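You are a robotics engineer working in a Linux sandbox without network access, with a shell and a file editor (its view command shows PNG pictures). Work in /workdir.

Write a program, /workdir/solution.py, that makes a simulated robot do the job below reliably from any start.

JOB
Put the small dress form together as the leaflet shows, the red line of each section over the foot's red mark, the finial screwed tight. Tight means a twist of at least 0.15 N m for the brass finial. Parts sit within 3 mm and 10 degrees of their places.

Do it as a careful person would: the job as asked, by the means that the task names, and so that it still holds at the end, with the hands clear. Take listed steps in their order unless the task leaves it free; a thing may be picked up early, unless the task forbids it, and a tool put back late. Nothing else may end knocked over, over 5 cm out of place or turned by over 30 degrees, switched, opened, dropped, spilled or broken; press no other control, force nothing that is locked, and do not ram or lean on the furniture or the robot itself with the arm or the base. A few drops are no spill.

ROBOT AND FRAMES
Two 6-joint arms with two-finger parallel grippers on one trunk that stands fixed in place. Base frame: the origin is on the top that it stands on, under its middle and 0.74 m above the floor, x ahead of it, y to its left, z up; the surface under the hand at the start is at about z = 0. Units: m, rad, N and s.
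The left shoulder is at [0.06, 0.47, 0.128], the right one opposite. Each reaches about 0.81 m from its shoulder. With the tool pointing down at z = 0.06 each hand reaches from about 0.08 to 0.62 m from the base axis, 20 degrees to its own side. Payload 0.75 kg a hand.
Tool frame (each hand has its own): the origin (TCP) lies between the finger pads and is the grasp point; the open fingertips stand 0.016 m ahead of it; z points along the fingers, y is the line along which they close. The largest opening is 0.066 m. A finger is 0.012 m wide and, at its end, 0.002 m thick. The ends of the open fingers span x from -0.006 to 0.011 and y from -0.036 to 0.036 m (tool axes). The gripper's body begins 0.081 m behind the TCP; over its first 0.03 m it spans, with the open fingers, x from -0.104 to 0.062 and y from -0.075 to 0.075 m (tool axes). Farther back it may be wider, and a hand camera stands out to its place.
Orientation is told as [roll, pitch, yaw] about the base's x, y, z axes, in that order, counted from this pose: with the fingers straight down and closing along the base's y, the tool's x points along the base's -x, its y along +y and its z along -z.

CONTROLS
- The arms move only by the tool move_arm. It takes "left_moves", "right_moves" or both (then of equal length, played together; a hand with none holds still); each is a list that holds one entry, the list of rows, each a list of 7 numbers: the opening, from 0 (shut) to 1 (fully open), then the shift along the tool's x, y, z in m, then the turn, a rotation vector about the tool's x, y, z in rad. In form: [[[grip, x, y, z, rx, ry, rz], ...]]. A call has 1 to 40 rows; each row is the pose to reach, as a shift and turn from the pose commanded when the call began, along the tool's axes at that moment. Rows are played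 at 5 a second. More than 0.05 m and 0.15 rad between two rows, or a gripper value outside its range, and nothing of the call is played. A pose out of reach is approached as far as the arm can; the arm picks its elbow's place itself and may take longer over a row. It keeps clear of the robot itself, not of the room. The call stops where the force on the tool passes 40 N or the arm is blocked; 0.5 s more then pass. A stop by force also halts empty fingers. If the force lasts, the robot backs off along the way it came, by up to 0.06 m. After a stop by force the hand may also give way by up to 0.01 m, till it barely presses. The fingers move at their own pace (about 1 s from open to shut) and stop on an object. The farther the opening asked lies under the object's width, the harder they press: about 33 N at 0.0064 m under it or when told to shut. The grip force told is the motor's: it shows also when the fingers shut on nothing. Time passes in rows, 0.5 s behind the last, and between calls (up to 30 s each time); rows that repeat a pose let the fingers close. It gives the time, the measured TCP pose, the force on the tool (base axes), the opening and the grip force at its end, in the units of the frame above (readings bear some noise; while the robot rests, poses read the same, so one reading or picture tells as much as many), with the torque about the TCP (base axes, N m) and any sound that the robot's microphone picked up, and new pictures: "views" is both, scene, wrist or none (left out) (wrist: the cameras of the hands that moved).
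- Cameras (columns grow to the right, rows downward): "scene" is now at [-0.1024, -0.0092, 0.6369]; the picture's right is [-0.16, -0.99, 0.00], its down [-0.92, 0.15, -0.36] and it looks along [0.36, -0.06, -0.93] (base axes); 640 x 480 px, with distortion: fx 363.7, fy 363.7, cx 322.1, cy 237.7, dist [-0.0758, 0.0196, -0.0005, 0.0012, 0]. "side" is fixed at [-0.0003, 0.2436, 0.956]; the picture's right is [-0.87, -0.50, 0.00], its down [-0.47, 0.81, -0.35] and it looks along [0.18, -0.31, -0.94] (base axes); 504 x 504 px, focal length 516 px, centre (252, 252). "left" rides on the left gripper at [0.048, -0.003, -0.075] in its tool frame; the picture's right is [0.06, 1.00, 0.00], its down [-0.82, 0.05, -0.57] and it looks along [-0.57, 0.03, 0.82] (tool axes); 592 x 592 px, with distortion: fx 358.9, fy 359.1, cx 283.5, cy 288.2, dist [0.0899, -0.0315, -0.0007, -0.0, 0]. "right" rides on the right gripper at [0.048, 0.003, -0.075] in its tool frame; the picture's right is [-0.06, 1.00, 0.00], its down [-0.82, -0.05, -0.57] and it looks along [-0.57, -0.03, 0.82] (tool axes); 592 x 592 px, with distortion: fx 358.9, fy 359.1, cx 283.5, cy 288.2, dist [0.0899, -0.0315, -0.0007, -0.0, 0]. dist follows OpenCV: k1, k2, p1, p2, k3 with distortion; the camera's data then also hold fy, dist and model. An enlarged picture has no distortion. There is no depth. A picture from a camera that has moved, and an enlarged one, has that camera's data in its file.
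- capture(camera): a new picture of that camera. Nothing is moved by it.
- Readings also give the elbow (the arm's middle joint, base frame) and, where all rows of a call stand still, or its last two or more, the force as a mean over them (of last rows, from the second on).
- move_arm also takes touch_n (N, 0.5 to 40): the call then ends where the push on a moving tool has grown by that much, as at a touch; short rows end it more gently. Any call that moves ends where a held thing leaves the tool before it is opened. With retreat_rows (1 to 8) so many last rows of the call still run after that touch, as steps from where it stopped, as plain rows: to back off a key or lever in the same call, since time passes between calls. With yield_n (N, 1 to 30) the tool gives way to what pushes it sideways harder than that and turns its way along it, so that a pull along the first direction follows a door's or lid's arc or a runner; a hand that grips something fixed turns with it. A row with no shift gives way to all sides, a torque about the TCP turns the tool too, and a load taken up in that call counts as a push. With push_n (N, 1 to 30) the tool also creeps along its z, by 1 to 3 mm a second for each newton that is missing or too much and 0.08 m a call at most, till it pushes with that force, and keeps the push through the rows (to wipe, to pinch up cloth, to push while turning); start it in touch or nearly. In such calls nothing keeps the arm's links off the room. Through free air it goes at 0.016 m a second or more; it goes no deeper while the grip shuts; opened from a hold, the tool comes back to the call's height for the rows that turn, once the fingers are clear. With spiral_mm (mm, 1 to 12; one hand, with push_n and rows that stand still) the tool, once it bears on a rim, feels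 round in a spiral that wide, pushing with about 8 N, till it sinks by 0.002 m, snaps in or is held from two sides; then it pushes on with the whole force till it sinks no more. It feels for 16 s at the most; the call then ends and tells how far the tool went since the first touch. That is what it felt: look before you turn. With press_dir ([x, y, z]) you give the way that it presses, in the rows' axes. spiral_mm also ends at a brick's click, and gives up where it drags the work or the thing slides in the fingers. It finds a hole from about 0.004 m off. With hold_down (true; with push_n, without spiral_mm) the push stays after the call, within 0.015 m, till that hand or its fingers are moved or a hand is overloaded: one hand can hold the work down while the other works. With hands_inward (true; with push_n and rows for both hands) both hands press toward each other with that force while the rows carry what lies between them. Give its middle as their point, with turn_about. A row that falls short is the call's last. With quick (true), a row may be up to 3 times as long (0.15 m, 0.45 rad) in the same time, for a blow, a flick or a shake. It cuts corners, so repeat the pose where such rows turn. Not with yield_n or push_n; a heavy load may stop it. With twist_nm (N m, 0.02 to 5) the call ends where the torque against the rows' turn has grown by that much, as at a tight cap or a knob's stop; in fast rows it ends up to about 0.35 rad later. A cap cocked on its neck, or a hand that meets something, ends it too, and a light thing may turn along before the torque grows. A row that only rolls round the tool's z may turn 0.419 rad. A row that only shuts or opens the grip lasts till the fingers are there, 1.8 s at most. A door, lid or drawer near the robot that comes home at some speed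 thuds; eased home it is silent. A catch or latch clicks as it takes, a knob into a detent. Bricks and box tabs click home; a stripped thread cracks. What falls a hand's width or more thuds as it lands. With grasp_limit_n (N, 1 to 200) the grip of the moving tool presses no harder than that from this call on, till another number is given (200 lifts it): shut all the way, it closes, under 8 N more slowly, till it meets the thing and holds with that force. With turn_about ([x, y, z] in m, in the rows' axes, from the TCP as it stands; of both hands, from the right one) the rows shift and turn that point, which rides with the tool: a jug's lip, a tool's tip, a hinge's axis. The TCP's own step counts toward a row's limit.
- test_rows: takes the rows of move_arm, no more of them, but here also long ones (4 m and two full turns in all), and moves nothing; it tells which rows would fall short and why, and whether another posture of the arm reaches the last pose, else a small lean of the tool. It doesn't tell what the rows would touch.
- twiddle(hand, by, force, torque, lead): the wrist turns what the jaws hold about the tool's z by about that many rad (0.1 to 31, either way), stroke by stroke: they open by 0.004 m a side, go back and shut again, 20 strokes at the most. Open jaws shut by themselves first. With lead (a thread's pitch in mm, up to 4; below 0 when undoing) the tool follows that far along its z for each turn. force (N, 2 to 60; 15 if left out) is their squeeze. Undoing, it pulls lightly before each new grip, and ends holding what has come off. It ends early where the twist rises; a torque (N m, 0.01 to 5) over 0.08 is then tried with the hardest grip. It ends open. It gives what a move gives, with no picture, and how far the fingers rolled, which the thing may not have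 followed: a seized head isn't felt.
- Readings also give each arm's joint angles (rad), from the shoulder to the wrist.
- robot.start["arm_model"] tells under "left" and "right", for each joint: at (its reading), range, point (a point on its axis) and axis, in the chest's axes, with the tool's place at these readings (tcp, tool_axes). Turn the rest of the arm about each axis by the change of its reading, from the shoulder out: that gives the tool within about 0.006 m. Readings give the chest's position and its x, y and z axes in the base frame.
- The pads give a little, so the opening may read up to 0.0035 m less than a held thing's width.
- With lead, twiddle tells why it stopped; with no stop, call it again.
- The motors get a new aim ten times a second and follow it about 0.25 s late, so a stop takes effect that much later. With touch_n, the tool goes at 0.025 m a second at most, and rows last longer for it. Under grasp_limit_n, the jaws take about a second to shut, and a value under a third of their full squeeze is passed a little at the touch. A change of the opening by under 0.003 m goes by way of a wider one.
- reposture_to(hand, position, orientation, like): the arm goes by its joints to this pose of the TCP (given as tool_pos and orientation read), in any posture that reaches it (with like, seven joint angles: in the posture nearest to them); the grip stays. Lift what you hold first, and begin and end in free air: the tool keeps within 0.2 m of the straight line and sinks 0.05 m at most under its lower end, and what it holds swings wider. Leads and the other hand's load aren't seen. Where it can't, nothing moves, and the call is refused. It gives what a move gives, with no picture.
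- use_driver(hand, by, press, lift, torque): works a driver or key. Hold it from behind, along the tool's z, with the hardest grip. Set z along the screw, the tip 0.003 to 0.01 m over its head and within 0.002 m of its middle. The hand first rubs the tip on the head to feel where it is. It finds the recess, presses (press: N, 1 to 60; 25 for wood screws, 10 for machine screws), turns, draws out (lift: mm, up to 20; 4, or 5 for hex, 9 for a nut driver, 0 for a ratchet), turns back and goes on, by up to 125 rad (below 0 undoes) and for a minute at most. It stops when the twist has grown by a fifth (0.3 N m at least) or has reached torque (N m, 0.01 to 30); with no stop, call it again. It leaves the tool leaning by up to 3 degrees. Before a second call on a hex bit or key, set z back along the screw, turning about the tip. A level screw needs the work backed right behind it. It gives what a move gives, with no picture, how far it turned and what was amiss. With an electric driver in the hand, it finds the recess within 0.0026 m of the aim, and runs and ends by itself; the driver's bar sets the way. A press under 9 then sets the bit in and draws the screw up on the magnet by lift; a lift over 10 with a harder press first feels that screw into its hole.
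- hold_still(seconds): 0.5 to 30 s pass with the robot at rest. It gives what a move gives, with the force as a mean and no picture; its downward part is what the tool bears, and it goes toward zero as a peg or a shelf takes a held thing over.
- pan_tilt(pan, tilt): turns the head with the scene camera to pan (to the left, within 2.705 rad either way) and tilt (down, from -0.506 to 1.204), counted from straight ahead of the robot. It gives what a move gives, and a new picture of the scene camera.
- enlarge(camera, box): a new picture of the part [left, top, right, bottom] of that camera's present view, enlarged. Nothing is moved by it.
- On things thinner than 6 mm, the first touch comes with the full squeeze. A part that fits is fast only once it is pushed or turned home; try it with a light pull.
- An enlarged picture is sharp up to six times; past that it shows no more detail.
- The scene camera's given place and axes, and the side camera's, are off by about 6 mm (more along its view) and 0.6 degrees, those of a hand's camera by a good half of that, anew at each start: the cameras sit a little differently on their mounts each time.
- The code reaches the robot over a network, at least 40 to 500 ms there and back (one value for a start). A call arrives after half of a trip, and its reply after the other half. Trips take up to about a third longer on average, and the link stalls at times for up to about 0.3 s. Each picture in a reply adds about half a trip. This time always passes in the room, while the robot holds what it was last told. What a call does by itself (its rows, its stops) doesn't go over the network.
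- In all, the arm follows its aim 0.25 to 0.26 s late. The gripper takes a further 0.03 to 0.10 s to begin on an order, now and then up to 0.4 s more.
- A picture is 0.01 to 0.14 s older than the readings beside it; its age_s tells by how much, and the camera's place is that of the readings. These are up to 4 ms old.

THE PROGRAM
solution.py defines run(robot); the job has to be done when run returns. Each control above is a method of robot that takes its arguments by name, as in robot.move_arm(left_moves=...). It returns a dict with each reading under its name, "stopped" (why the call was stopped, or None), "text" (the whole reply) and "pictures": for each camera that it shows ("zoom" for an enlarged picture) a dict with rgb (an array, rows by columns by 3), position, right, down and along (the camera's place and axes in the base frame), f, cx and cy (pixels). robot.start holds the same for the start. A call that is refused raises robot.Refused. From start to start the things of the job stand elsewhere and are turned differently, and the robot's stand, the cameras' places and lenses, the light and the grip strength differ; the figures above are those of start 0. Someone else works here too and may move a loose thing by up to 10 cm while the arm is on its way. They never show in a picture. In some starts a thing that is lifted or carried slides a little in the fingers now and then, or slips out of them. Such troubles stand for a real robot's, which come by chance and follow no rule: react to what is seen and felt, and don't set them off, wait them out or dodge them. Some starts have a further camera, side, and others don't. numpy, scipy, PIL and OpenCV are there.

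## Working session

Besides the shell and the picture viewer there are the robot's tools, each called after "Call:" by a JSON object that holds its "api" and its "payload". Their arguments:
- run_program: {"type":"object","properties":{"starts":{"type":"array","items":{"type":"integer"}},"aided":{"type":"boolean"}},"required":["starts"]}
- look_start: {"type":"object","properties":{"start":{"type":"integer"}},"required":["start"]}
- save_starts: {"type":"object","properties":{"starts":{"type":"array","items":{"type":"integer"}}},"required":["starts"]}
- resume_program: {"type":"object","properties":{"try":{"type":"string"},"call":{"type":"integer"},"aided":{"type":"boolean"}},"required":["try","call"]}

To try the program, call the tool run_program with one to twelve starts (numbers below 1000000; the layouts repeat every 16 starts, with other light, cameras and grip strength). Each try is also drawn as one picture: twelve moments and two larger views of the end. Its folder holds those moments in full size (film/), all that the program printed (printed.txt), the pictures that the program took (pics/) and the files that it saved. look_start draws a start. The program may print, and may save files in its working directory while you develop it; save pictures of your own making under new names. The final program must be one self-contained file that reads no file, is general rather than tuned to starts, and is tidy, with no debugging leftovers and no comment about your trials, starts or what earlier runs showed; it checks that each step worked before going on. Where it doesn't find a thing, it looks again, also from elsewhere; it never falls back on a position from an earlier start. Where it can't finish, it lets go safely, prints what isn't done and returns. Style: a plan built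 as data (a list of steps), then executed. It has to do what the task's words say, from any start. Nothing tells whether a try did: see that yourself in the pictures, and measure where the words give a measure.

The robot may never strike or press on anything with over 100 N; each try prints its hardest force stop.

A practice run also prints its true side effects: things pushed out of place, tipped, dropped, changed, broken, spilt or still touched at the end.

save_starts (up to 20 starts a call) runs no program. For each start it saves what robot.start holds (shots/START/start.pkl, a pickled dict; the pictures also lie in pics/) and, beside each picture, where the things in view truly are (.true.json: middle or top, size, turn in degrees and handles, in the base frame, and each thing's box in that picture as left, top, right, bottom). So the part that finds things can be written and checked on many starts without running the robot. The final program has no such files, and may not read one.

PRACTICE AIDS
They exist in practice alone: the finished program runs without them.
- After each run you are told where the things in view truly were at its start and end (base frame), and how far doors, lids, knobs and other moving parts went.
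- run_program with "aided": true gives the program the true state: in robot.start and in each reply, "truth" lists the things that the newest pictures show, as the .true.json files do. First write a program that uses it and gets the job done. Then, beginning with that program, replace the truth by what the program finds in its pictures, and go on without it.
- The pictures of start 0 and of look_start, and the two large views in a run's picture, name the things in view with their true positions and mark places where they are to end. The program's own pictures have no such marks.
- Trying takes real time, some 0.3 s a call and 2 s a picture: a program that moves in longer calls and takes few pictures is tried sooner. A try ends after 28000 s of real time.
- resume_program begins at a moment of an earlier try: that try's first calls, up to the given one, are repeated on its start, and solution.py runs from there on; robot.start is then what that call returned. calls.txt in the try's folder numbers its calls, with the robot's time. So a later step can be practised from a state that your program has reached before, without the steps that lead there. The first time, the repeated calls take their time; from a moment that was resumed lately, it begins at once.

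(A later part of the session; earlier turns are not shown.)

Call:
{"api": "run_program", "payload": {"starts": [11,18,20,23,16,17,22,26], "aided": true}}

```text
start 11: the program ran to its end; ended at 792 s after 363 calls; force stops 0; side effects: none; picture: runs/011_start11/film.png
truly, at the start (base frame, m): iron foot middle [0.181, -0.022, 0.02], turned -117.0 degrees; square pole middle [0.156, -0.34, 0.028], turned 90.0 degrees; wooden column middle [0.016, -0.184, 0.022], turned 124.0 degrees; hip section middle [0.312, -0.036, 0.025], turned -82.0 degrees; waist section middle [0.026, 0.123, 0.029], turned -112.0 degrees; bust section middle [0.155, 0.152, 0.044], turned 160.0 degrees; neck piece middle [0.323, -0.208, 0.01], turned 143.0 degrees; neck plate middle [0.297, 0.227, 0.013], turned 158.0 degrees; brass finial middle [0.17, -0.137, 0.015], turned -9.0 degrees; pink scarf middle [0.395, 0.408, 0.018], its own corners [[0.434, 0.383, 0.001], [0.495, 0.49, 0.001], [0.3, 0.501, 0.001], [0.266, 0.341, 0.001]], 37% lying open; yellow t-shirt middle [0.372, -0.544, 0.009], its own corners (two of the hem, then the upper outer ends) [[0.438, -0.423, 0.002], [0.431, -0.425, 0.016], [0.509, -0.525, 0.009], [0.518, -0.535, 0.01]], the middle of its top edge [0.276, -0.447, 0.023], 32% lying open; dress form leaflet middle [0.49, -0.185, 0.133], turned -96.0 degrees; pole board middle [0.158, -0.28, 0.011], turned -90.0 degrees; section board middle [0.163, 0.186, 0.004], turned -92.0 degrees
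truly, at the end (base frame, m): iron foot middle [0.181, -0.022, 0.02], turned -117.0 degrees; square pole middle [0.181, -0.023, 0.146], turned -117.0 degrees; wooden column middle [0.181, -0.023, 0.062], turned 63.0 degrees; hip section middle [0.182, -0.024, 0.105], turned -117.0 degrees; waist section middle [0.18, -0.023, 0.151], turned -117.0 degrees; bust section middle [0.178, -0.021, 0.208], turned -115.0 degrees; neck piece middle [0.3, -0.161, 0.01], turned -76.0 degrees; neck plate middle [0.297, 0.227, 0.013], turned 158.0 degrees; brass finial middle [0.17, -0.137, 0.015], turned -9.0 degrees; pink scarf middle [0.395, 0.408, 0.018], its own corners [[0.434, 0.383, 0.001], [0.495, 0.49, 0.001], [0.3, 0.501, 0.001], [0.266, 0.341, 0.001]], 37% lying open; yellow t-shirt middle [0.372, -0.544, 0.009], its own corners (two of the hem, then the upper outer ends) [[0.438, -0.423, 0.002], [0.431, -0.425, 0.016], [0.509, -0.525, 0.009], [0.518, -0.535, 0.01]], the middle of its top edge [0.276, -0.447, 0.023], 32% lying open; pole board middle [0.158, -0.28, 0.011], turned -90.0 degrees; dress form leaflet middle [0.49, -0.185, 0.133], turned -96.0 degrees; section board middle [0.163, 0.186, 0.004], turned -92.0 degrees
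Trying to slide on the neck piece: the neck can't be fitted as it is held.
Trying to slide on the neck piece: the neck can't be fitted as it is held.
Trying to slide on the neck piece: the neck can't be fitted as it is held.
Trying to slide on the neck piece: the neck can't be fitted as it is held.
Trying to slide on the neck piece: the neck can't be fitted as it is held.
Trying to slide on the neck piece: the neck can't be fitted as it is held.
Trying to slide on the neck piece: the neck can't be fitted as it is held.
Not done: slide on the neck piece; slide on the neck plate; bring the top of the pole within reach; screw the finial on.
calls 363 real 1035s cpu 135s troubles 7

start 18: the program ran to its end; ended at 858 s after 334 calls; force stops 0; side effects: none; picture: runs/011_start18/film.png
truly, at the start (base frame, m): iron foot middle [0.238, 0.032, 0.02], turned -28.0 degrees; square pole middle [0.178, -0.317, 0.028], turned 88.0 degrees; wooden column middle [0.207, -0.088, 0.018], turned -7.0 degrees; hip section middle [0.331, 0.232, 0.03], turned 49.0 degrees; waist section middle [-0.008, 0.312, 0.021], turned 91.0 degrees; bust section middle [0.004, 0.183, 0.036], turned 42.0 degrees; neck piece middle [0.288, -0.262, 0.018], turned 73.0 degrees; neck plate middle [0.183, 0.366, 0.005], turned 12.0 degrees; brass finial middle [0.089, -0.09, 0.015], turned 106.0 degrees; dress form leaflet middle [0.527, -0.133, 0.133], turned -99.0 degrees; pole board middle [0.182, -0.257, 0.011], turned -92.0 degrees; section board middle [0.172, 0.226, 0.004], turned -89.0 degrees; pink scarf middle [0.395, 0.458, 0.018], its own corners [[0.434, 0.434, 0.001], [0.495, 0.54, 0.001], [0.3, 0.551, 0.001], [0.266, 0.391, 0.001]], 37% lying open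; yellow t-shirt middle [0.372, -0.494, 0.009], its own corners (two of the hem, then the upper outer ends) [[0.438, -0.373, 0.002], [0.431, -0.374, 0.016], [0.509, -0.475, 0.009], [0.519, -0.485, 0.01]], the middle of its top edge [0.276, -0.397, 0.023], 32% lying open
truly, at the end (base frame, m): iron foot middle [0.238, 0.032, 0.02], turned -28.0 degrees; square pole middle [0.238, 0.032, 0.146], turned -119.0 degrees; wooden column middle [0.238, 0.031, 0.062], turned -30.0 degrees; hip section middle [0.239, 0.032, 0.105], turned -29.0 degrees; waist section middle [0.238, 0.031, 0.151], turned -32.0 degrees; bust section middle [0.236, 0.028, 0.208], turned -29.0 degrees; neck piece middle [0.291, -0.263, 0.018], turned 75.0 degrees; neck plate middle [0.183, 0.366, 0.005], turned 12.0 degrees; brass finial middle [0.089, -0.09, 0.015], turned 106.0 degrees; pink scarf middle [0.395, 0.458, 0.018], its own corners [[0.434, 0.434, 0.001], [0.495, 0.54, 0.001], [0.3, 0.551, 0.001], [0.266, 0.391, 0.001]], 37% lying open; yellow t-shirt middle [0.372, -0.494, 0.009], its own corners (two of the hem, then the upper outer ends) [[0.438, -0.373, 0.002], [0.431, -0.374, 0.016], [0.509, -0.475, 0.009], [0.519, -0.485, 0.01]], the middle of its top edge [0.276, -0.397, 0.023], 32% lying open; pole board middle [0.182, -0.257, 0.011], turned -92.0 degrees; section board middle [0.172, 0.226, 0.004], turned -89.0 degrees; dress form leaflet middle [0.527, -0.133, 0.133], turned -99.0 degrees
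Trying to slide on the bust section: the left hand has no free way.
Trying to slide on the neck piece: the neck can't be fitted as it is held.
Trying to slide on the neck piece: the neck can't be fitted as it is held.
Trying to slide on the neck piece: the neck can't be fitted as it is held.
Trying to slide on the neck piece: the neck can't be fitted as it is held.
Trying to slide on the neck piece: the neck can't be fitted as it is held.
Trying to slide on the neck piece: the neck can't be fitted as it is held.
Trying to slide on the neck piece: the neck can't be fitted as it is held.
Not done: slide on the neck piece; slide on the neck plate; bring the top of the pole within reach; screw the finial on.
calls 334 real 1064s cpu 131s troubles 8

start 20: the program ran to its end; ended at 495 s after 182 calls; force stops 0; side effects: none; picture: runs/011_start20/film.png
truly, at the start (base frame, m): iron foot middle [0.166, -0.035, 0.02], turned 97.0 degrees; square pole middle [0.134, -0.283, 0.028], turned 82.0 degrees; wooden column middle [0.178, -0.193, 0.026], turned -134.0 degrees; hip section middle [0.226, 0.153, 0.033], turned 172.0 degrees; waist section middle [0.078, 0.308, 0.029], turned 23.0 degrees; bust section middle [0.263, 0.263, 0.044], turned 116.0 degrees; neck piece middle [0.316, 0.065, 0.01], turned -3.0 degrees; neck plate middle [-0.019, 0.313, 0.005], turned 168.0 degrees; brass finial middle [0.119, -0.14, 0.023], turned -7.0 degrees; dress form leaflet middle [0.546, -0.132, 0.133], turned -108.0 degrees; section board middle [0.162, 0.228, 0.004], turned -93.0 degrees; pole board middle [0.145, -0.224, 0.011], turned -98.0 degrees; pink scarf middle [0.395, 0.458, 0.018], its own corners [[0.434, 0.434, 0.001], [0.495,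 0.54, 0.001], [0.3, 0.551, 0.001], [0.266, 0.391, 0.001]], 37% lying open; yellow t-shirt middle [0.372, -0.494, 0.009], its own corners (two of the hem, then the upper outer ends) [[0.438, -0.373, 0.002], [0.431, -0.374, 0.016], [0.509, -0.475, 0.009], [0.519, -0.485, 0.01]], the middle of its top edge [0.276, -0.397, 0.023], 32% lying open
truly, at the end (base frame, m): iron foot middle [0.166, -0.035, 0.02], turned 97.0 degrees; square pole middle [0.166, -0.034, 0.146], turned -173.0 degrees; wooden column middle [0.166, -0.034, 0.062], turned -173.0 degrees; hip section middle [0.165, -0.034, 0.105], turned 97.0 degrees; waist section middle [0.078, 0.308, 0.029], turned 23.0 degrees; bust section middle [0.263, 0.263, 0.044], turned 116.0 degrees; neck piece middle [0.316, 0.065, 0.01], turned -3.0 degrees; neck plate middle [-0.019, 0.313, 0.005], turned 168.0 degrees; brass finial middle [0.119, -0.14, 0.023], turned -7.0 degrees; yellow t-shirt middle [0.372, -0.494, 0.009], its own corners (two of the hem, then the upper outer ends) [[0.438, -0.373, 0.002], [0.431, -0.374, 0.016], [0.509, -0.475, 0.009], [0.519, -0.485, 0.01]], the middle of its top edge [0.276, -0.397, 0.023], 32% lying open; pink scarf middle [0.395, 0.458, 0.018], its own corners [[0.434, 0.434, 0.001], [0.495, 0.54, 0.001], [0.3, 0.551, 0.001], [0.266, 0.391, 0.001]], 37% lying open; section board middle [0.162, 0.228, 0.004], turned -93.0 degrees; pole board middle [0.145, -0.224, 0.011], turned -98.0 degrees; dress form leaflet middle [0.546, -0.132, 0.133], turned -108.0 degrees
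Trying to slide on the waist section: the left hand is held up.
Trying to slide on the waist section: the left hand is held up.
Trying to slide on the waist section: the left hand is held up.
Trying to slide on the waist section: the left hand is held up.
Trying to slide on the waist section: the left hand is held up.
Trying to slide on the waist section: the left hand is held up.
Trying to slide on the waist section: the left hand is held up.
Not done: slide on the waist section; slide on the bust section; slide on the neck piece; slide on the neck plate; bring the top of the pole within reach; screw the finial on.
calls 182 real 620s cpu 91s troubles 16

start 23: the program ran to its end; ended at 554 s after 190 calls; force stops 0; side effects: none; picture: runs/011_start23/film.png
truly, at the start (base frame, m): iron foot middle [0.19, 0.004, 0.02], turned -91.0 degrees; square pole middle [0.176, -0.299, 0.028], turned 94.0 degrees; wooden column middle [0.206, -0.098, 0.018], turned -160.0 degrees; hip section middle [0.088, 0.298, 0.033], turned 69.0 degrees; waist section middle [0.079, 0.141, 0.029], turned 113.0 degrees; bust section middle [0.301, 0.058, 0.036], turned -81.0 degrees; neck piece middle [0.165, 0.096, 0.01], turned 173.0 degrees; neck plate middle [-0.006, 0.195, 0.005], turned -71.0 degrees; brass finial middle [0.291, -0.029, 0.015], turned -83.0 degrees; dress form leaflet middle [0.487, -0.108, 0.133], turned -89.0 degrees; pole board middle [0.173, -0.239, 0.011], turned -86.0 degrees; section board middle [0.158, 0.22, 0.004], turned -90.0 degrees; pink scarf middle [0.395, 0.458, 0.018], its own corners [[0.434, 0.433, 0.001], [0.495, 0.54, 0.001], [0.3, 0.551, 0.001], [0.266, 0.391, 0.001]], 37% lying open
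truly, at the end (base frame, m): iron foot middle [0.207, -0.033, 0.02], turned -84.0 degrees; square pole middle [0.207, -0.033, 0.146], turned 96.0 degrees; wooden column middle [0.208, -0.108, 0.018], turned -169.0 degrees; hip section middle [0.088, 0.298, 0.033], turned 69.0 degrees; waist section middle [0.079, 0.141, 0.029], turned 113.0 degrees; bust section middle [0.301, 0.058, 0.036], turned -81.0 degrees; neck piece middle [0.165, 0.096, 0.01], turned 173.0 degrees; neck plate middle [-0.006, 0.195, 0.005], turned -71.0 degrees; brass finial middle [0.291, -0.029, 0.015], turned -83.0 degrees; pink scarf middle [0.395, 0.458, 0.018], its own corners [[0.434, 0.433, 0.001], [0.495, 0.54, 0.001], [0.3, 0.551, 0.001], [0.266, 0.391, 0.001]], 37% lying open; yellow t-shirt middle [0.372, -0.494, 0.009], its own corners (two of the hem, then the upper outer ends) [[0.438, -0.373, 0.002], [0.431, -0.375, 0.016], [0.509, -0.475, 0.009], [0.518, -0.485, 0.01]], the middle of its top edge [0.276, -0.397, 0.023], 32% lying open; pole board middle [0.173, -0.239, 0.011], turned -86.0 degrees; section board middle [0.158, 0.22, 0.004], turned -90.0 degrees; dress form leaflet middle [0.487, -0.108, 0.133], turned -89.0 degrees
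Trying to stand the pole in the foot: the pole doesn't sit on its place.
Trying to stand the pole in the foot: the pole isn't found.
Trying to slide on the column: the column isn't where it was.
Trying to slide on the column: the column isn't where it was.
Trying to slide on the column: the column leans otherwise than it seemed.
Trying to slide on the column: the column isn't where it was.
Trying to slide on the column: the column leans otherwise than it seemed.
Trying to slide on the column: the column isn't where it was.
Trying to slide on the column: neither hand can take the column as it lies.
Not done: slide on the column; slide on the hip section; slide on the waist section; slide on the bust section; slide on the neck piece; slide on the neck plate; bring the top of the pole within reach; screw the finial on.
calls 190 real 777s cpu 153s troubles 9

start 16: the program ran to its end; ended at 1284 s after 477 calls; force stops 0; side effects: none; picture: runs/011_start16/film.png
truly, at the start (base frame, m): iron foot middle [0.134, -0.02, 0.02], turned -90.0 degrees; square pole middle [0.156, -0.29, 0.028], turned 90.0 degrees; wooden column middle [0.215, -0.165, 0.026], turned -78.0 degrees; hip section middle [-0.014, 0.185, 0.025], turned 97.0 degrees; waist section middle [0.3, -0.067, 0.021], turned -41.0 degrees; bust section middle [0.201, 0.109, 0.041], turned 83.0 degrees; neck piece middle [0.103, 0.079, 0.01], turned 48.0 degrees; neck plate middle [0.352, 0.184, 0.005], turned 153.0 degrees; brass finial middle [0.078, -0.117, 0.015], turned -121.0 degrees; dress form leaflet middle [0.535, -0.107, 0.133], turned -85.0 degrees; section board middle [0.158, 0.22, 0.004], turned -90.0 degrees; pole board middle [0.158, -0.23, 0.011], turned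 -90.0 degrees; yellow t-shirt middle [0.372, -0.494, 0.009], its own corners (two of the hem, then the upper outer ends) [[0.438, -0.373, 0.002], [0.431, -0.375, 0.016], [0.509, -0.475, 0.009], [0.518, -0.485, 0.01]], the middle of its top edge [0.276, -0.397, 0.023], 32% lying open
truly, at the end (base frame, m): iron foot middle [0.113, -0.024, 0.02], turned -161.0 degrees; square pole middle [0.113, -0.024, 0.146], turned -166.0 degrees; wooden column middle [0.112, -0.024, 0.062], turned 16.0 degrees; hip section middle [0.113, -0.025, 0.105], turned -162.0 degrees; waist section middle [0.113, -0.025, 0.151], turned 16.0 degrees; bust section middle [0.112, -0.02, 0.208], turned -171.0 degrees; neck piece middle [0.113, -0.024, 0.253], turned 12.0 degrees; neck plate middle [0.113, -0.024, 0.268], turned 103.0 degrees; brass finial middle [0.113, -0.024, 0.291], turned 33.0 degrees; pink scarf middle [0.395, 0.458, 0.018], its own corners [[0.434, 0.433, 0.001], [0.495, 0.54, 0.001], [0.3, 0.551, 0.001], [0.266, 0.391, 0.001]], 37% lying open; yellow t-shirt middle [0.372, -0.494, 0.009], its own corners (two of the hem, then the upper outer ends) [[0.438, -0.373, 0.002], [0.431, -0.375, 0.016], [0.509, -0.475, 0.009], [0.518, -0.485, 0.01]], the middle of its top edge [0.276, -0.397, 0.023], 32% lying open; pole board middle [0.158, -0.23, 0.011], turned -90.0 degrees; section board middle [0.158, 0.22, 0.004], turned -90.0 degrees
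Trying to stand the pole in the foot: the pole doesn't sit on its place.
Trying to slide on the neck piece: the neck can't be fitted as it is held.
Trying to screw the finial on: the finial can't be fitted as it is held.
it turns too hard, or the strokes slip, at about 0.28 N m clock: 1079.2
left_tool_pos: [0.3284, 0.4578, 0.2779]
left_orientation: [-0.119, -0.009, -0.007]
left_ft_force: [0.0, 0.1, 0.8]
left_mean force: [0.11, 0.02, 0.07]
left_torque: [-0.01, 0.01, 0.0]
left_grip_width: 0.0659
left_finger_force: 0.0
left_joint angles: [-0.044, -0.293, 0.0, 1.717, 0.12, 1.714, -0.035]
left_elbow: [0.029 [ 0.12267155 -0.02500964  0.27992327]
the arm has no room for the strokes clock: 1108.8
left_tool_pos: [0.3284, 0.4578, 0.2779]
left_orientation: [-0.119, -0.009, -0.007]
left_ft_force: [0.0, 0.0, -0.4]
left_torque: [0.01, 0.0, 0.02]
left_grip_width: 0.0659
left_finger_force: 0.0
left_joint angles: [-0.044, -0.293, 0.0, 1.717, 0.12, 1.714, -0.035]
left_elbow: [0.0299, 0.4688, 0.432]
right_tool_pos: [0 [ 0.12180619 -0.02505473  0.2850454 ]
the grip shut on nothing clock: 1149.7
left_tool_pos: [0.3284, 0.4578, 0.2779]
left_orientation: [-0.119, -0.009, -0.007]
left_ft_force: [-0.5, 0.3, -0.1]
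left_mean force: [0.17, -0.04, -0.11]
left_torque: [0.0, 0.02, 0.0]
left_grip_width: 0.0659
left_finger_force: 0.1
left_joint angles: [-0.044, -0.293, 0.0, 1.717, 0.12, 1.714, -0.035]
left_elbow: [0.0 [ 0.11881348 -0.02382104  0.29007561]
the twist at the wrist rose to the torque asked for clock: 1259.5
left_tool_pos: [0.3284, 0.4578, 0.2779]
left_orientation: [-0.119, -0.009, -0.007]
left_ft_force: [1.5, -0.1, 0.1]
left_mean force: [-0.18, -0.14, -0.05]
left_torque: [0.0, -0.03, -0.02]
left_grip_width: 0.0659
left_finger_force: 0.2
left_joint angles: [-0.044, -0.293, 0.0, 1.717, 0.12, 1.714, -0.035]
left_elbow: [ [ 0.11969925 -0.02035013  0.2420104 ]
the twist at the wrist rose to the torque asked for clock: 1273.9
left_tool_pos: [0.3284, 0.4578, 0.2779]
left_orientation: [-0.119, -0.009, -0.007]
left_ft_force: [-0.2, 0.2, -1.4]
left_mean force: [0.1, 0.04, 0.03]
left_torque: [0.02, 0.05, 0.03]
left_grip_width: 0.0659
left_finger_force: 0.1
left_joint angles: [-0.044, -0.293, 0.0, 1.717, 0.12, 1.714, -0.035]
left_elbow: [0.02 [ 0.11940515 -0.02054785  0.24341533]
The dress form is put together.
calls 477 real 1646s cpu 140s troubles 6

start 17: the program ran to its end; ended at 493 s after 198 calls; force stops 0; side effects: none; picture: runs/011_start17/film.png
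truly, at the start (base frame, m): iron foot middle [0.19, -0.076, 0.02], turned -91.0 degrees; square pole middle [0.17, -0.336, 0.028], turned 94.0 degrees; wooden column middle [0.328, -0.132, 0.018], turned 52.0 degrees; hip section middle [0.345, 0.112, 0.031], turned -9.0 degrees; waist section middle [0.154, 0.091, 0.029], turned -9.0 degrees; bust section middle [0.074, 0.333, 0.036], turned -153.0 degrees; neck piece middle [0.11, -0.255, 0.018], turned 14.0 degrees; neck plate middle [0.24, 0.051, 0.005], turned -119.0 degrees; brass finial middle [0.074, -0.076, 0.015], turned 180.0 degrees; yellow t-shirt middle [0.372, -0.544, 0.009], its own corners (two of the hem, then the upper outer ends) [[0.438, -0.423, 0.002], [0.431, -0.425, 0.016], [0.509, -0.525, 0.009], [0.518, -0.535, 0.01]], the middle of its top edge [0.276, -0.447, 0.023], 32% lying open; section board middle [0.203, 0.171, 0.004], turned -97.0 degrees; dress form leaflet middle [0.528, -0.174, 0.133], turned -110.0 degrees; pole board middle [0.167, -0.276, 0.011], turned -86.0 degrees
truly, at the end (base frame, m): iron foot middle [0.191, -0.078, 0.02], turned -91.0 degrees; square pole middle [0.192, -0.078, 0.146], turned 90.0 degrees; wooden column middle [0.191, -0.078, 0.062], turned 90.0 degrees; hip section middle [0.193, -0.079, 0.105], turned -90.0 degrees; waist section middle [0.191, -0.078, 0.151], turned -90.0 degrees; bust section middle [0.074, 0.333, 0.036], turned -153.0 degrees; neck piece middle [0.11, -0.255, 0.018], turned 14.0 degrees; neck plate middle [0.24, 0.051, 0.005], turned -119.0 degrees; brass finial middle [0.074, -0.076, 0.015], turned 180.0 degrees; pink scarf middle [0.395, 0.408, 0.018], its own corners [[0.434, 0.383, 0.001], [0.495, 0.49, 0.001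], [0.3, 0.501, 0.001], [0.266, 0.341, 0.001]], 37% lying open; yellow t-shirt middle [0.372, -0.544, 0.009], its own corners (two of the hem, then the upper outer ends) [[0.438, -0.423, 0.002], [0.431, -0.425, 0.016], [0.509, -0.525, 0.009], [0.518, -0.535, 0.01]], the middle of its top edge [0.276, -0.447, 0.023], 32% lying open; pole board middle [0.167, -0.276, 0.011], turned -86.0 degrees; dress form leaflet middle [0.528, -0.174, 0.133], turned -110.0 degrees; section board middle [0.203, 0.171, 0.004], turned -97.0 degrees
Trying to stand the pole in the foot: the pole doesn't sit on its place.
Trying to slide on the hip section: the hip doesn't sit on its place.
Trying to slide on the bust section: neither hand can take the bust as it lies.
Trying to slide on the bust section: neither hand can take the bust as it lies.
Trying to slide on the bust section: neither hand can take the bust as it lies.
Trying to slide on the bust section: neither hand can take the bust as it lies.
Trying to slide on the bust section: neither hand can take the bust as it lies.
Trying to slide on the bust section: neither hand can take the bust as it lies.
Trying to slide on the bust section: neither hand can take the bust as it lies.
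Not done: slide on the bust section; slide on the neck piece; slide on the neck plate; bring the top of the pole within reach; screw the finial on.
calls 198 real 650s cpu 80s troubles 9

start 22: the program ran to its end; ended at 896 s after 416 calls; force stops 0; side effects: none; picture: runs/011_start22/film.png
truly, at the start (base frame, m): iron foot middle [0.155, 0.012, 0.02], turned 168.0 degrees; square pole middle [0.184, -0.249, 0.028], turned 99.0 degrees; wooden column middle [0.113, -0.146, 0.026], turned -9.0 degrees; hip section middle [0.215, 0.297, 0.033], turned 150.0 degrees; waist section middle [0.076, 0.143, 0.021], turned -147.0 degrees; bust section middle [0.024, 0.23, 0.044], turned -1.0 degrees; neck piece middle [0.323, 0.097, 0.01], turned 77.0 degrees; neck plate middle [0.341, 0.163, 0.005], turned 38.0 degrees; brass finial middle [0.231, -0.104, 0.023], turned -180.0 degrees; dress form leaflet middle [0.533, -0.074, 0.133], turned -76.0 degrees; pole board middle [0.176, -0.189, 0.011], turned -81.0 degrees; section board middle [0.158, 0.27, 0.004], turned -90.0 degrees; yellow t-shirt middle [0.372, -0.444, 0.009], its own corners (two of the hem, then the upper outer ends) [[0.438, -0.323, 0.002], [0.431, -0.325, 0.016], [0.509, -0.425, 0.009], [0.518, -0.435, 0.01]], the middle of its top edge [0.276, -0.347, 0.023], 32% lying open
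truly, at the end (base frame, m): iron foot middle [0.155, 0.013, 0.02], turned 168.0 degrees; square pole middle [0.155, 0.013, 0.146], turned -103.0 degrees; wooden column middle [0.155, 0.012, 0.062], turned 77.0 degrees; hip section middle [0.155, 0.012, 0.105], turned 167.0 degrees; waist section middle [0.155, 0.013, 0.151], turned 166.0 degrees; bust section middle [0.157, 0.017, 0.208], turned 167.0 degrees; neck piece middle [0.319, 0.101, 0.01], turned 76.0 degrees; neck plate middle [0.341, 0.163, 0.005], turned 38.0 degrees; brass finial middle [0.231, -0.104, 0.023], turned -180.0 degrees; yellow t-shirt middle [0.372, -0.444, 0.009], its own corners (two of the hem, then the upper outer ends) [[0.438, -0.323, 0.002], [0.431, -0.325, 0.016], [0.509, -0.425, 0.009], [0.518, -0.435, 0.01]], the middle of its top edge [0.276, -0.347, 0.023], 32% lying open; pink scarf middle [0.395, 0.508, 0.018], its own corners [[0.434, 0.483, 0.001], [0.495, 0.59, 0.001], [0.3, 0.601, 0.001], [0.266, 0.441, 0.001]], 37% lying open; section board middle [0.158, 0.27, 0.004], turned -90.0 degrees; pole board middle [0.176, -0.189, 0.011], turned -81.0 degrees
Trying to slide on the column: the column isn't where it was.
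Trying to slide on the neck piece: the neck can't be fitted as it is held.
Trying to slide on the neck piece: the neck can't be fitted as it is held.
Trying to slide on the neck piece: the neck can't be fitted as it is held.
Trying to slide on the neck piece: the neck can't be fitted as it is held.
Trying to slide on the neck piece: the neck can't be fitted as it is held.
Trying to slide on the neck piece: the neck can't be fitted as it is held.
Trying to slide on the neck piece: the neck can't be fitted as it is held.
Not done: slide on the neck piece; slide on the neck plate; bring the top of the pole within reach; screw the finial on.
calls 416 real 1145s cpu 133s troubles 8

start 26: the program ran to its end; ended at 659 s after 194 calls; force stops 0; side effects: none; picture: runs/011_start26/film.png
truly, at the start (base frame, m): iron foot middle [0.26, -0.044, 0.02], turned -142.0 degrees; square pole middle [0.117, -0.286, 0.028], turned 90.0 degrees; wooden column middle [0.118, 0.063, 0.018], turned -149.0 degrees; hip section middle [0.167, 0.177, 0.033], turned -14.0 degrees; waist section middle [0.008, 0.185, 0.027], turned 30.0 degrees; bust section middle [0.157, 0.299, 0.044], turned -11.0 degrees; neck piece middle [0.164, -0.349, 0.01], turned -28.0 degrees; neck plate middle [0.249, 0.091, 0.005], turned 38.0 degrees; brass finial middle [0.069, -0.237, 0.023], turned -68.0 degrees; yellow t-shirt middle [0.372, -0.494, 0.009], its own corners (two of the hem, then the upper outer ends) [[0.438, -0.373, 0.002], [0.431, -0.375, 0.016], [0.509, -0.475, 0.009], [0.518, -0.485, 0.01]], the middle of its top edge [0.276, -0.397, 0.023], 32% lying open; dress form leaflet middle [0.55, -0.129, 0.133], turned -81.0 degrees; section board middle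 [0.158, 0.22, 0.004], turned -90.0 degrees; pole board middle [0.119, -0.226, 0.011], turned -90.0 degrees
truly, at the end (base frame, m): iron foot middle [0.26, -0.044, 0.02], turned -142.0 degrees; square pole middle [0.26, -0.044, 0.146], turned -142.0 degrees; wooden column middle [0.118, 0.063, 0.018], turned -149.0 degrees; hip section middle [0.167, 0.177, 0.033], turned -14.0 degrees; waist section middle [0.008, 0.185, 0.027], turned 30.0 degrees; bust section middle [0.157, 0.299, 0.044], turned -11.0 degrees; neck piece middle [0.164, -0.349, 0.01], turned -28.0 degrees; neck plate middle [0.249, 0.091, 0.005], turned 38.0 degrees; brass finial middle [0.069, -0.237, 0.023], turned -68.0 degrees; pink scarf middle [0.395, 0.458, 0.018], its own corners [[0.434, 0.433, 0.001], [0.495, 0.54, 0.001], [0.3, 0.551, 0.001], [0.266, 0.391, 0.001]], 37% lying open; yellow t-shirt middle [0.372, -0.494, 0.009], its own corners (two of the hem, then the upper outer ends) [[0.438, -0.373, 0.002], [0.431, -0.375, 0.016], [0.509, -0.475, 0.009], [0.518, -0.485, 0.01]], the middle of its top edge [0.276, -0.397, 0.023], 32% lying open; section board middle [0.158, 0.22, 0.004], turned -90.0 degrees; pole board middle [0.119, -0.226, 0.011], turned -90.0 degrees; dress form leaflet middle [0.55, -0.129, 0.133], turned -81.0 degrees
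Trying to slide on the column: the column isn't where it was.
Trying to slide on the column: the right hand has no free way.
Trying to slide on the column: the right hand has no free way.
Trying to slide on the column: neither hand can take the column as it lies.
Trying to slide on the column: neither hand can take the column as it lies.
Trying to slide on the column: neither hand can take the column as it lies.
Trying to slide on the column: neither hand can take the column as it lies.
Not done: slide on the column; slide on the hip section; slide on the waist section; slide on the bust section; slide on the neck piece; slide on the neck plate; bring the top of the pole within reach; screw the finial on.
calls 194 real 820s cpu 140s troubles 7
```

```bash
cd /workdir && export LC_ALL=C
grep -n "BRING_WITHIN" runs/011_start16/notes.txt | head -2; awk '/BRING_WITHIN/{p=1} p' runs/011_start16/notes.txt | grep -v "see.*board" | cut -c1-140 | grep -v "see .* \(hip\|waist\|column\) " | head -150
```

```text
794:380 BRING_WITHIN_REACH finial 1095s
380 BRING_WITHIN_REACH finial 1095s
380 CHECK_TABLE 1095s
382    see scene foot True 0.77 n113 d0.7 (-0.2 0.8 0.0)(0.0 -0.0 -0.2)
382    see scene finial True 0.70 n37 d0.3 (0.0 -0.0 -0.0)(-0.0 -0.0 -0.0)
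382 CHOOSE_PUSH finial 1098s
382   push left (-90 220) (25.0)
383   grip left 0.0 -> 0.0
384   move left 1 to (225 60 57) err (-1.2 0.5 2.0)(0.1 -0.1 0.1) F (-1 2 -1)
385    see hand foot True 0.54 n176 d0.6 (-0.4 0.6 0.2)(0.0 -0.0 0.3)
385    see hand pole True 0.78 n23 d0.5 (0.1 -0.0 -0.2)(0.0 -0.0 0.0)
386   move left 1 to (198 34 16) err (2.4 0.4 0.1)(0.0 -0.1 0.0) F (1 -1 -0)
387   move left 1 to (175 14 14) err (7.4 4.0 -1.8)(0.3 -0.8 0.4) F (4 5 -4)
388   move left 1 to (202 36 49) err (0.2 -1.3 -1.1)(-0.1 -0.0 -0.3) F (1 -2 -1)
389    see hand foot True 0.56 n160 d5.0 (0.4 -1.6 0.1)(0.0 -0.0 -4.5)
389    see hand pole True 0.83 n29 d2.4 (0.9 0.1 0.0)(-0.1 0.1 -0.1)
390   move left 1 to (329 469 280) err (-0.4 -1.0 2.1)(-0.1 -0.6 -0.1) F (1 1 2)
391    see scene foot True 0.84 n163 d0.6 (-0.2 -0.1 0.0)(-0.0 0.0 -0.8)
391    see scene pole True 0.61 n31 d1.4 (0.5 -0.4 -0.0)(0.2 0.3 0.0)
391    see scene bust True 0.88 n209 d0.5 (0.0 0.2 0.1)(-0.0 -0.0 -0.4)
391    see scene plate True 0.83 n187 d0.4 (-0.0 0.1 0.0)(-0.1 -0.1 0.1)
392   grip left 66.0 -> 65.9
392 SCREW_ON finial 1131s
392 CHECK_TABLE 1131s
394    see scene foot True 0.77 n113 d0.2 (0.0 -0.1 0.0)(-0.0 -0.0 -0.1)
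394    see scene finial True 0.68 n37 d0.3 (0.0 -0.0 -0.0)(-0.0 -0.0 0.0)
394 FETCH finial 1134s
394  choose finial right angle -30 (2.0 0.0 20.0) (80 -180 8)
394 PICK  finial  1140s
394 APPROACH  finial 1140s
395   grip right 44.6 -> 44.9
397   move right 2 to (53 -127 67) err (-0.5 0.2 -0.9)(-0.2 0.1 -0.3) F (0 1 -0)
398    see hand finial True 0.94 n73 d0.7 (0.7 0.9 -0.3)(0.0 -0.1 0.7)
398    see hand foot True 0.82 n183 d0.5 (-0.1 -0.0 0.2)(0.1 0.0 -0.0)
399   move right 1 to (78 -114 19) err (-0.3 1.2 -0.4)(-0.1 -0.2 -0.0) F (1 -0 -1)
400   move right 1 to (78 -116 17) err (-0.1 -0.7 -2.6)(-0.0 0.1 -0.0) F (-0 0 -2)
401   move right 1 to (78 -114 22) err (-0.5 0.7 1.7)(0.3 0.1 -0.1) F (0 -0 -0)
402   move right 1 to (79 -117 20) err (1.3 -1.8 0.4)(-0.1 -0.2 0.1) F (-0 -2 0)
403   grip right 0.0 -> 25.4
404   move right 1 to (78 -116 60) err (-1.1 0.6 -0.1)(0.2 0.0 -0.1) F (0 -1 -2)
405    see hand finial True 1.00 n56 d1.9 (0.5 -0.9 0.3)(0.8 0.5 -0.2)
405 SET_DOWN right  1166s
406   move right 1 to (77 -178 67) err (-1.1 1.2 -0.7)(-0.0 0.0 -0.5) F (-1 0 -1)
407    see hand finial True 1.00 n57 d1.1 (-0.0 -0.1 -0.2)(-0.4 0.0 0.0)
408   move right 1 to (78 -179 34) err (0.0 0.8 0.8)(-0.1 0.1 0.2) F (-0 -1 0)
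409   move right 1 to (79 -179 28) err (0.2 0.8 0.3)(-0.1 -0.1 0.1) F (-0 2 1)
409 LET_GO right 1177s
410   grip right 44.6 -> 44.3
411   move right 1 to (54 -165 76) err (-1.4 0.4 0.1)(0.0 0.3 0.3) F (-0 1 -0)
412    see hand finial True 0.96 n70 d1.8 (0.3 0.3 -0.5)(-0.3 0.8 0.1)
414   move right 2 to (330 -470 277) err (-0.3 0.0 -1.1)(0.0 0.3 -0.1) F (-0 0 -2)
414 CHECK_TABLE 1190s
416    see scene foot True 0.77 n113 d0.2 (0.0 -0.0 0.0)(-0.0 -0.0 -0.0)
416    see scene finial True 0.87 n30 d0.6 (-0.6 0.4 -0.1)(-0.0 -0.0 -0.1)
416  choose finial right angle 0 (-0.0 0.0 20.5) direct
416 PICK  finial  1193s
416 APPROACH  finial 1193s
417   grip right 44.7 -> 44.3
418   move right 1 to (83 -179 81) err (2.6 -0.0 -2.4)(-0.2 -0.1 -0.3) F (1 1 1)
419    see hand finial True 0.80 n73 d0.6 first 0.78 (-0.8 -0.0 -0.3)(0.0 -0.0 0.6)
419    see hand foot True 0.73 n26 d0.5 (0.0 -0.0 -0.0)(0.0 -0.0 -0.0)
420   move right 1 to (77 -179 84) err (-2.8 -0.3 0.9)(-0.1 -0.2 0.4) F (-0 -0 -0)
421   move right 1 to (78 -179 84) err (-1.3 -0.2 0.7)(0.0 0.2 0.4) F (0 -1 -1)
422   move right 1 to (81 -179 28) err (1.4 -0.6 -0.2)(-0.1 -0.3 -0.5) F (2 1 -1)
423   move right 1 to (79 -177 29) err (-0.9 1.5 0.5)(0.3 0.2 0.5) F (-1 -0 -1)
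424   move right 1 to (80 -179 28) err (0.1 -0.5 -0.4)(-0.1 -0.1 -0.2) F (1 -0 -1)
425   grip right 0.0 -> 23.5
426   move right 1 to (79 -179 70) err (-0.1 -0.8 1.8)(0.3 0.1 0.3) F (-0 -0 -1)
427    see hand finial True 0.78 n75 d1.9 first 0.47 (-1.3 -0.4 5.6)(0.4 -0.6 0.0)
427 BRING_OVER right finial 1214s
427 TROUBLE the finial can't be fitted as it is held
427 RECOVER 1214s
427 PUT_BACK right 1214s
428   move right 1 to (80 -178 69) err (0.0 0.7 0.8)(0.2 0.1 0.3) F (0 0 -0)
429   move right 1 to (79 -178 28) err (-0.7 0.1 0.1)(-0.1 0.1 -0.1) F (1 1 -0)
429 LET_GO right 1219s
430   grip right 44.7 -> 44.5
431   move right 1 to (78 -177 83) err (-1.0 1.8 0.3)(-0.0 0.2 0.4) F (-0 2 -0)
432   move right 1 to (327 -470 278) err (-2.5 0.1 -0.1)(-0.0 -0.3 -0.1) F (-2 0 -2)
432 SCREW_ON finial 1226s
432 CHECK_TABLE 1226s
434    see scene foot True 0.77 n113 d0.2 (0.0 -0.0 0.0)(-0.0 -0.0 -0.0)
440    cand finial 0.96
441    cand finial 0.90
441   find finial True (77 -177 28) tilt 1
441 FETCH finial 1241s
441  choose finial right angle 0 (-0.0 0.0 20.5) direct
441 PICK  finial  1242s
441 APPROACH  finial 1242s
442   grip right 44.7 -> 44.5
443   move right 2 to (79 -178 82) err (0.9 -0.2 -1.7)(-0.2 -0.2 0.1) F (-0 2 0)
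444    see hand finial True 0.87 n75 d0.7 (0.2 -0.4 -0.2)(-0.0 -0.0 -0.3)
445   move right 1 to (78 -179 27) err (-0.3 -1.1 -1.2)(0.0 0.0 -0.4) F (0 0 -1)
446   move right 1 to (78 -177 29) err (-0.6 1.4 1.1)(0.3 0.0 0.3) F (-0 1 -0)
447   move right 1 to (78 -177 29) err (-0.5 1.2 0.8)(0.0 0.0 0.0) F (-1 -2 -0)
448   move right 1 to (79 -177 29) err (0.7 1.2 0.6)(0.1 0.1 0.2) F (-1 -1 -0)
449   grip right 0.0 -> 25.6
450   move right 1 to (79 -177 68) err (-0.4 -0.3 -0.4)(0.0 0.1 0.1) F (-0 0 -0)
451    see hand finial True 0.74 n77 d1.9 first 0.72 (1.7 -0.2 1.1)(0.1 0.1 0.4)
451 BRING_OVER right finial 1264s
452   move right 3 to (122 -30 316) err (0.8 -2.0 1.7)(0.3 -0.0 0.1) F (1 -3 -2)
452 LINE_UP right finial 1271s
453    see hand finial True 0.70 n73 d1.1 first 0.66 (0.3 -0.4 0.6)(0.1 0.1 -0.1)
454    see hand foot True 0.87 n71 d0.7 (0.1 0.1 0.0)(0.0 -0.0 0.0)
454    see hand bust True 0.80 n110 d0.5 (-0.4 -0.5 -0.2)(0.1 -0.1 0.0)
454    see hand plate True 0.72 n96 d0.5 (-0.3 -0.2 -0.0)(0.1 -0.0 -0.3)
454    see scene bust True 0.84 n148 d0.3 (-0.0 0.0 0.1)(-0.0 -0.0 0.0)
454    see scene plate True 0.78 n208 d0.3 (0.0 0.1 0.0)(-0.0 -0.0 0.1)
455   move right 1 to (122 -27 311) err (0.6 1.3 0.9)(0.4 0.1 -0.1) F (0 4 3)
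455 LINE_UP right finial 1278s
456    see hand finial True 0.74 n75 d1.1 first 0.72 (0.0 0.0 -0.0)(0.2 0.1 -0.1)
456    see hand foot True 0.90 n67 d0.4 (-0.0 0.1 0.0)(0.0 0.0 0.0)
456    see hand bust True 0.82 n107 d0.4 (-0.0 -0.1 -0.1)(0.0 -0.0 0.0)
456    see hand plate True 0.66 n112 d0.4 (-0.1 -0.0 0.0)(0.0 -0.0 0.0)
457   move right 1 to (120 -28 304) err (-0.8 0.5 -2.7)(-0.6 0.0 0.4) F (-0 0 -1)
458   move right 1 to (121 -28 307) err (0.1 0.8 0.5)(0.4 0.0 -0.3) F (0 1 0)
459   move right 1 to (120 -27 304) err (-0.5 1.3 -2.7)(-0.5 -0.1 -0.0) F (0 -0 -1)
460   move right 1 to (119 -30 307) err (-1.5 -2.1 0.3)(-0.4 0.1 -0.0) F (-0 -3 -4)
461   move right 1 to (121 -26 308) err (0.4 2.4 1.8)(0.5 -0.1 0.1) F (1 6 3)
462   move right 1 to (121 -28 300) err (0.4 -0.1 0.6)(-0.0 -0.1 0.1) F (1 1 -0)
463    see hand finial True 0.81 n69 d1.1 first 0.79 (-0.1 0.1 -0.1)(-0.0 0.2 0.2)
464 twiddle STOPPED it turns too hard, or the strokes slip, at about 0.28 N m
466 twiddle STOPPED the arm has no room for the strokes
468 twiddle STOPPED the grip shut on nothing
470 twiddle STOPPED the twist at the wrist rose to the torque asked for
472 twiddle STOPPED the twist at the wrist rose to the torque asked for
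473 LET_GO right pole 1635s
474   grip right 44.7 -> 44.5
475   move right 1 to (120 -18 282) err (0.9 2.2 -1.5)(-0.2 -0.2 -0.3) F (1 3 2)
476   move right 1 to (330 -468 278) err (0.0 2.4 -0.2)(-0.4 -0.2 0.2) F (1 1 0)
```

```bash
cd /workdir && python - <<'E'
import pickle
L=pickle.load(open('runs/011_start16/log.pkl','rb'))
for i,(n,k,r) in enumerate(L['replies']):
    if n=='twiddle':
        print(i+1,k,[l for l in r['text'].split('\n') if not l.startswith(('left','chest','head'))])
        print({a:b for a,b in r.items() if not a.startswith(('left','right','chest','head','text','pictures','truth'))})
        nx=L['replies'][i+1][2]
        print([(t['name'][:9],t['centre'],t['yaw'],t['tilt']) for t in nx.get('truth',[]) if t['name'][:4] in('bras','iron','neck')] if isinstance(nx.get('truth'),list) else nx.get('truth'))
E
```

```text
464 {'hand': 'right', 'by': 31, 'force': 15, 'torque': 0.3, 'lead': 1.0} ['clock: 1079.2', 'right_tool_pos: [0.1248, -0.03, 0.2761]', 'right_orientation: [0.005, -0.035, -1.576]', 'right_ft_force: [-0.5, 0.8, 0.6]', 'right_mean force: [0.05, 0.55, 0.22]', 'right_torque: [-0.12, 0.04, 0.01]', 'right_grip_width: 0.0405', 'right_finger_force: 0.0', 'right_joint angles: [1.429, 0.375, 0.0, 0.888, -0.01, 1.909, 3.002]', 'right_elbow: [0.0829, -0.306, 0.385]', 'fingers rolled: 7.034', 'strokes: 7', 'stopped: it turns too hard, or the strokes slip, at about 0.28 N m']
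{'stopped': 'it turns too hard, or the strokes slip, at about 0.28 N m', 'clock': 1079.2, 'fingers rolled': 7.034, 'strokes': 7}
[('iron foot', [0.12, -0.028, 0.02], -108.0, 0), ('neck piec', [0.12, -0.028, 0.253], 68.0, 0), ('neck plat', [0.12, -0.028, 0.268], 157.0, 0), ('brass fin', [0.12, -0.028, 0.292], -179.0, 0)]
466 {'hand': 'right', 'by': 31, 'force': 15, 'torque': 0.3, 'lead': 1.0} ['clock: 1108.8', 'right_tool_pos: [0.1239, -0.03, 0.2812]', 'right_orientation: [-0.005, -0.03, -1.211]', 'right_ft_force: [-0.7, -0.9, 0.1]', 'right_torque: [0.02, 0.01, 0.12]', 'right_grip_width: 0.0315', 'right_finger_force: 14.1', 'right_joint angles: [1.431, 0.377, 0.0, 0.869, -0.009, 1.923, 2.637]', 'right_elbow: [0.0829, -0.306, 0.385]', 'fingers rolled: 1.1', 'strokes: 3', 'stopped: the arm has no room for the strokes']
{'stopped': 'the arm has no room for the strokes', 'clock': 1108.8, 'fingers rolled': 1.1, 'strokes': 3}
[('iron foot', [0.12, -0.028, 0.02], -108.0, 0), ('neck piec', [0.12, -0.027, 0.253], 66.0, 0), ('neck plat', [0.12, -0.027, 0.268], 151.0, 0), ('brass fin', [0.12, -0.027, 0.292], 179.0, 0)]
468 {'hand': 'right', 'by': 31, 'force': 15, 'torque': 0.3, 'lead': 1.0} ['clock: 1149.7', 'right_tool_pos: [0.1209, -0.0287, 0.2862]', 'right_orientation: [0.002, -0.025, -0.984]', 'right_ft_force: [0.9, 0.9, 1.4]', 'right_mean force: [-0.02, -1.52, -3.33]', 'right_torque: [-0.15, 0.06, 0.03]', 'right_grip_width: 0.0227', 'right_finger_force: 28.7', 'right_joint angles: [1.442, 0.38, 0.0, 0.846, -0.017, 1.932, 2.419]', 'right_elbow: [0.0811, -0.305, 0.385]', 'fingers rolled: 2.81', 'strokes: 3', 'stopped: the grip shut on nothing']
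{'stopped': 'the grip shut on nothing', 'clock': 1149.7, 'fingers rolled': 2.81, 'strokes': 3}
[('iron foot', [0.12, -0.028, 0.02], -108.0, 0), ('neck piec', [0.12, -0.03, 0.253], 75.0, 1), ('neck plat', [0.12, -0.03, 0.268], 165.0, 0), ('brass fin', [0.12, -0.03, 0.292], -177.0, 1)]
470 {'hand': 'right', 'by': 31, 'force': 15, 'torque': 0.3, 'lead': 1.0} ['clock: 1259.5', 'right_tool_pos: [0.1221, -0.0254, 0.2381]', 'right_orientation: [-0.033, -0.009, 0.199]', 'right_ft_force: [0.4, -1.1, 0.6]', 'right_mean force: [-0.31, -1.93, -1.32]', 'right_torque: [0.07, -0.02, 0.0]', 'right_grip_width: 0.0655', 'right_finger_force: 0.1', 'right_joint angles: [1.44, 0.349, 0.0, 1.061, -0.017, 1.761, 1.237]', 'right_elbow: [0.0809, -0.3131, 0.39]', 'fingers rolled: 8.447', 'strokes: 8', 'stopped: the twist at the wrist rose to the torque asked for']
{'stopped': 'the twist at the wrist rose to the torque asked for', 'clock': 1259.5, 'fingers rolled': 8.447, 'strokes': 8}
[('iron foot', [0.114, -0.025, 0.02], -154.0, 0), ('neck piec', [0.114, -0.025, 0.253], 19.0, 0), ('neck plat', [0.115, -0.025, 0.268], 110.0, 0), ('brass fin', [0.114, -0.025, 0.291], 39.0, 0)]
472 {'hand': 'right', 'by': 31, 'force': 15, 'torque': 0.3, 'lead': 1.0} ['clock: 1273.9', 'right_tool_pos: [0.1218, -0.0256, 0.2395]', 'right_orientation: [-0.029, -0.014, 0.039]', 'right_ft_force: [-0.9, -3.1, -1.2]', 'right_mean force: [-0.33, -1.79, -0.95]', 'right_torque: [0.14, -0.01, 0.03]', 'right_grip_width: 0.0626', 'right_finger_force: 0.1', 'right_joint angles: [1.442, 0.347, 0.0, 1.056, -0.019, 1.765, 1.398]', 'right_elbow: [0.0809, -0.3131, 0.39]', 'fingers rolled: 0.07', 'strokes: 2', 'stopped: the twist at the wrist rose to the torque asked for']
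{'stopped': 'the twist at the wrist rose to the torque asked for', 'clock': 1273.9, 'fingers rolled': 0.07, 'strokes': 2}
[('iron foot', [0.113, -0.024, 0.02], -161.0, 0), ('neck piec', [0.113, -0.024, 0.253], 12.0, 0), ('neck plat', [0.113, -0.024, 0.268], 103.0, 0), ('brass fin', [0.113, -0.024, 0.291], 33.0, 0)]
```

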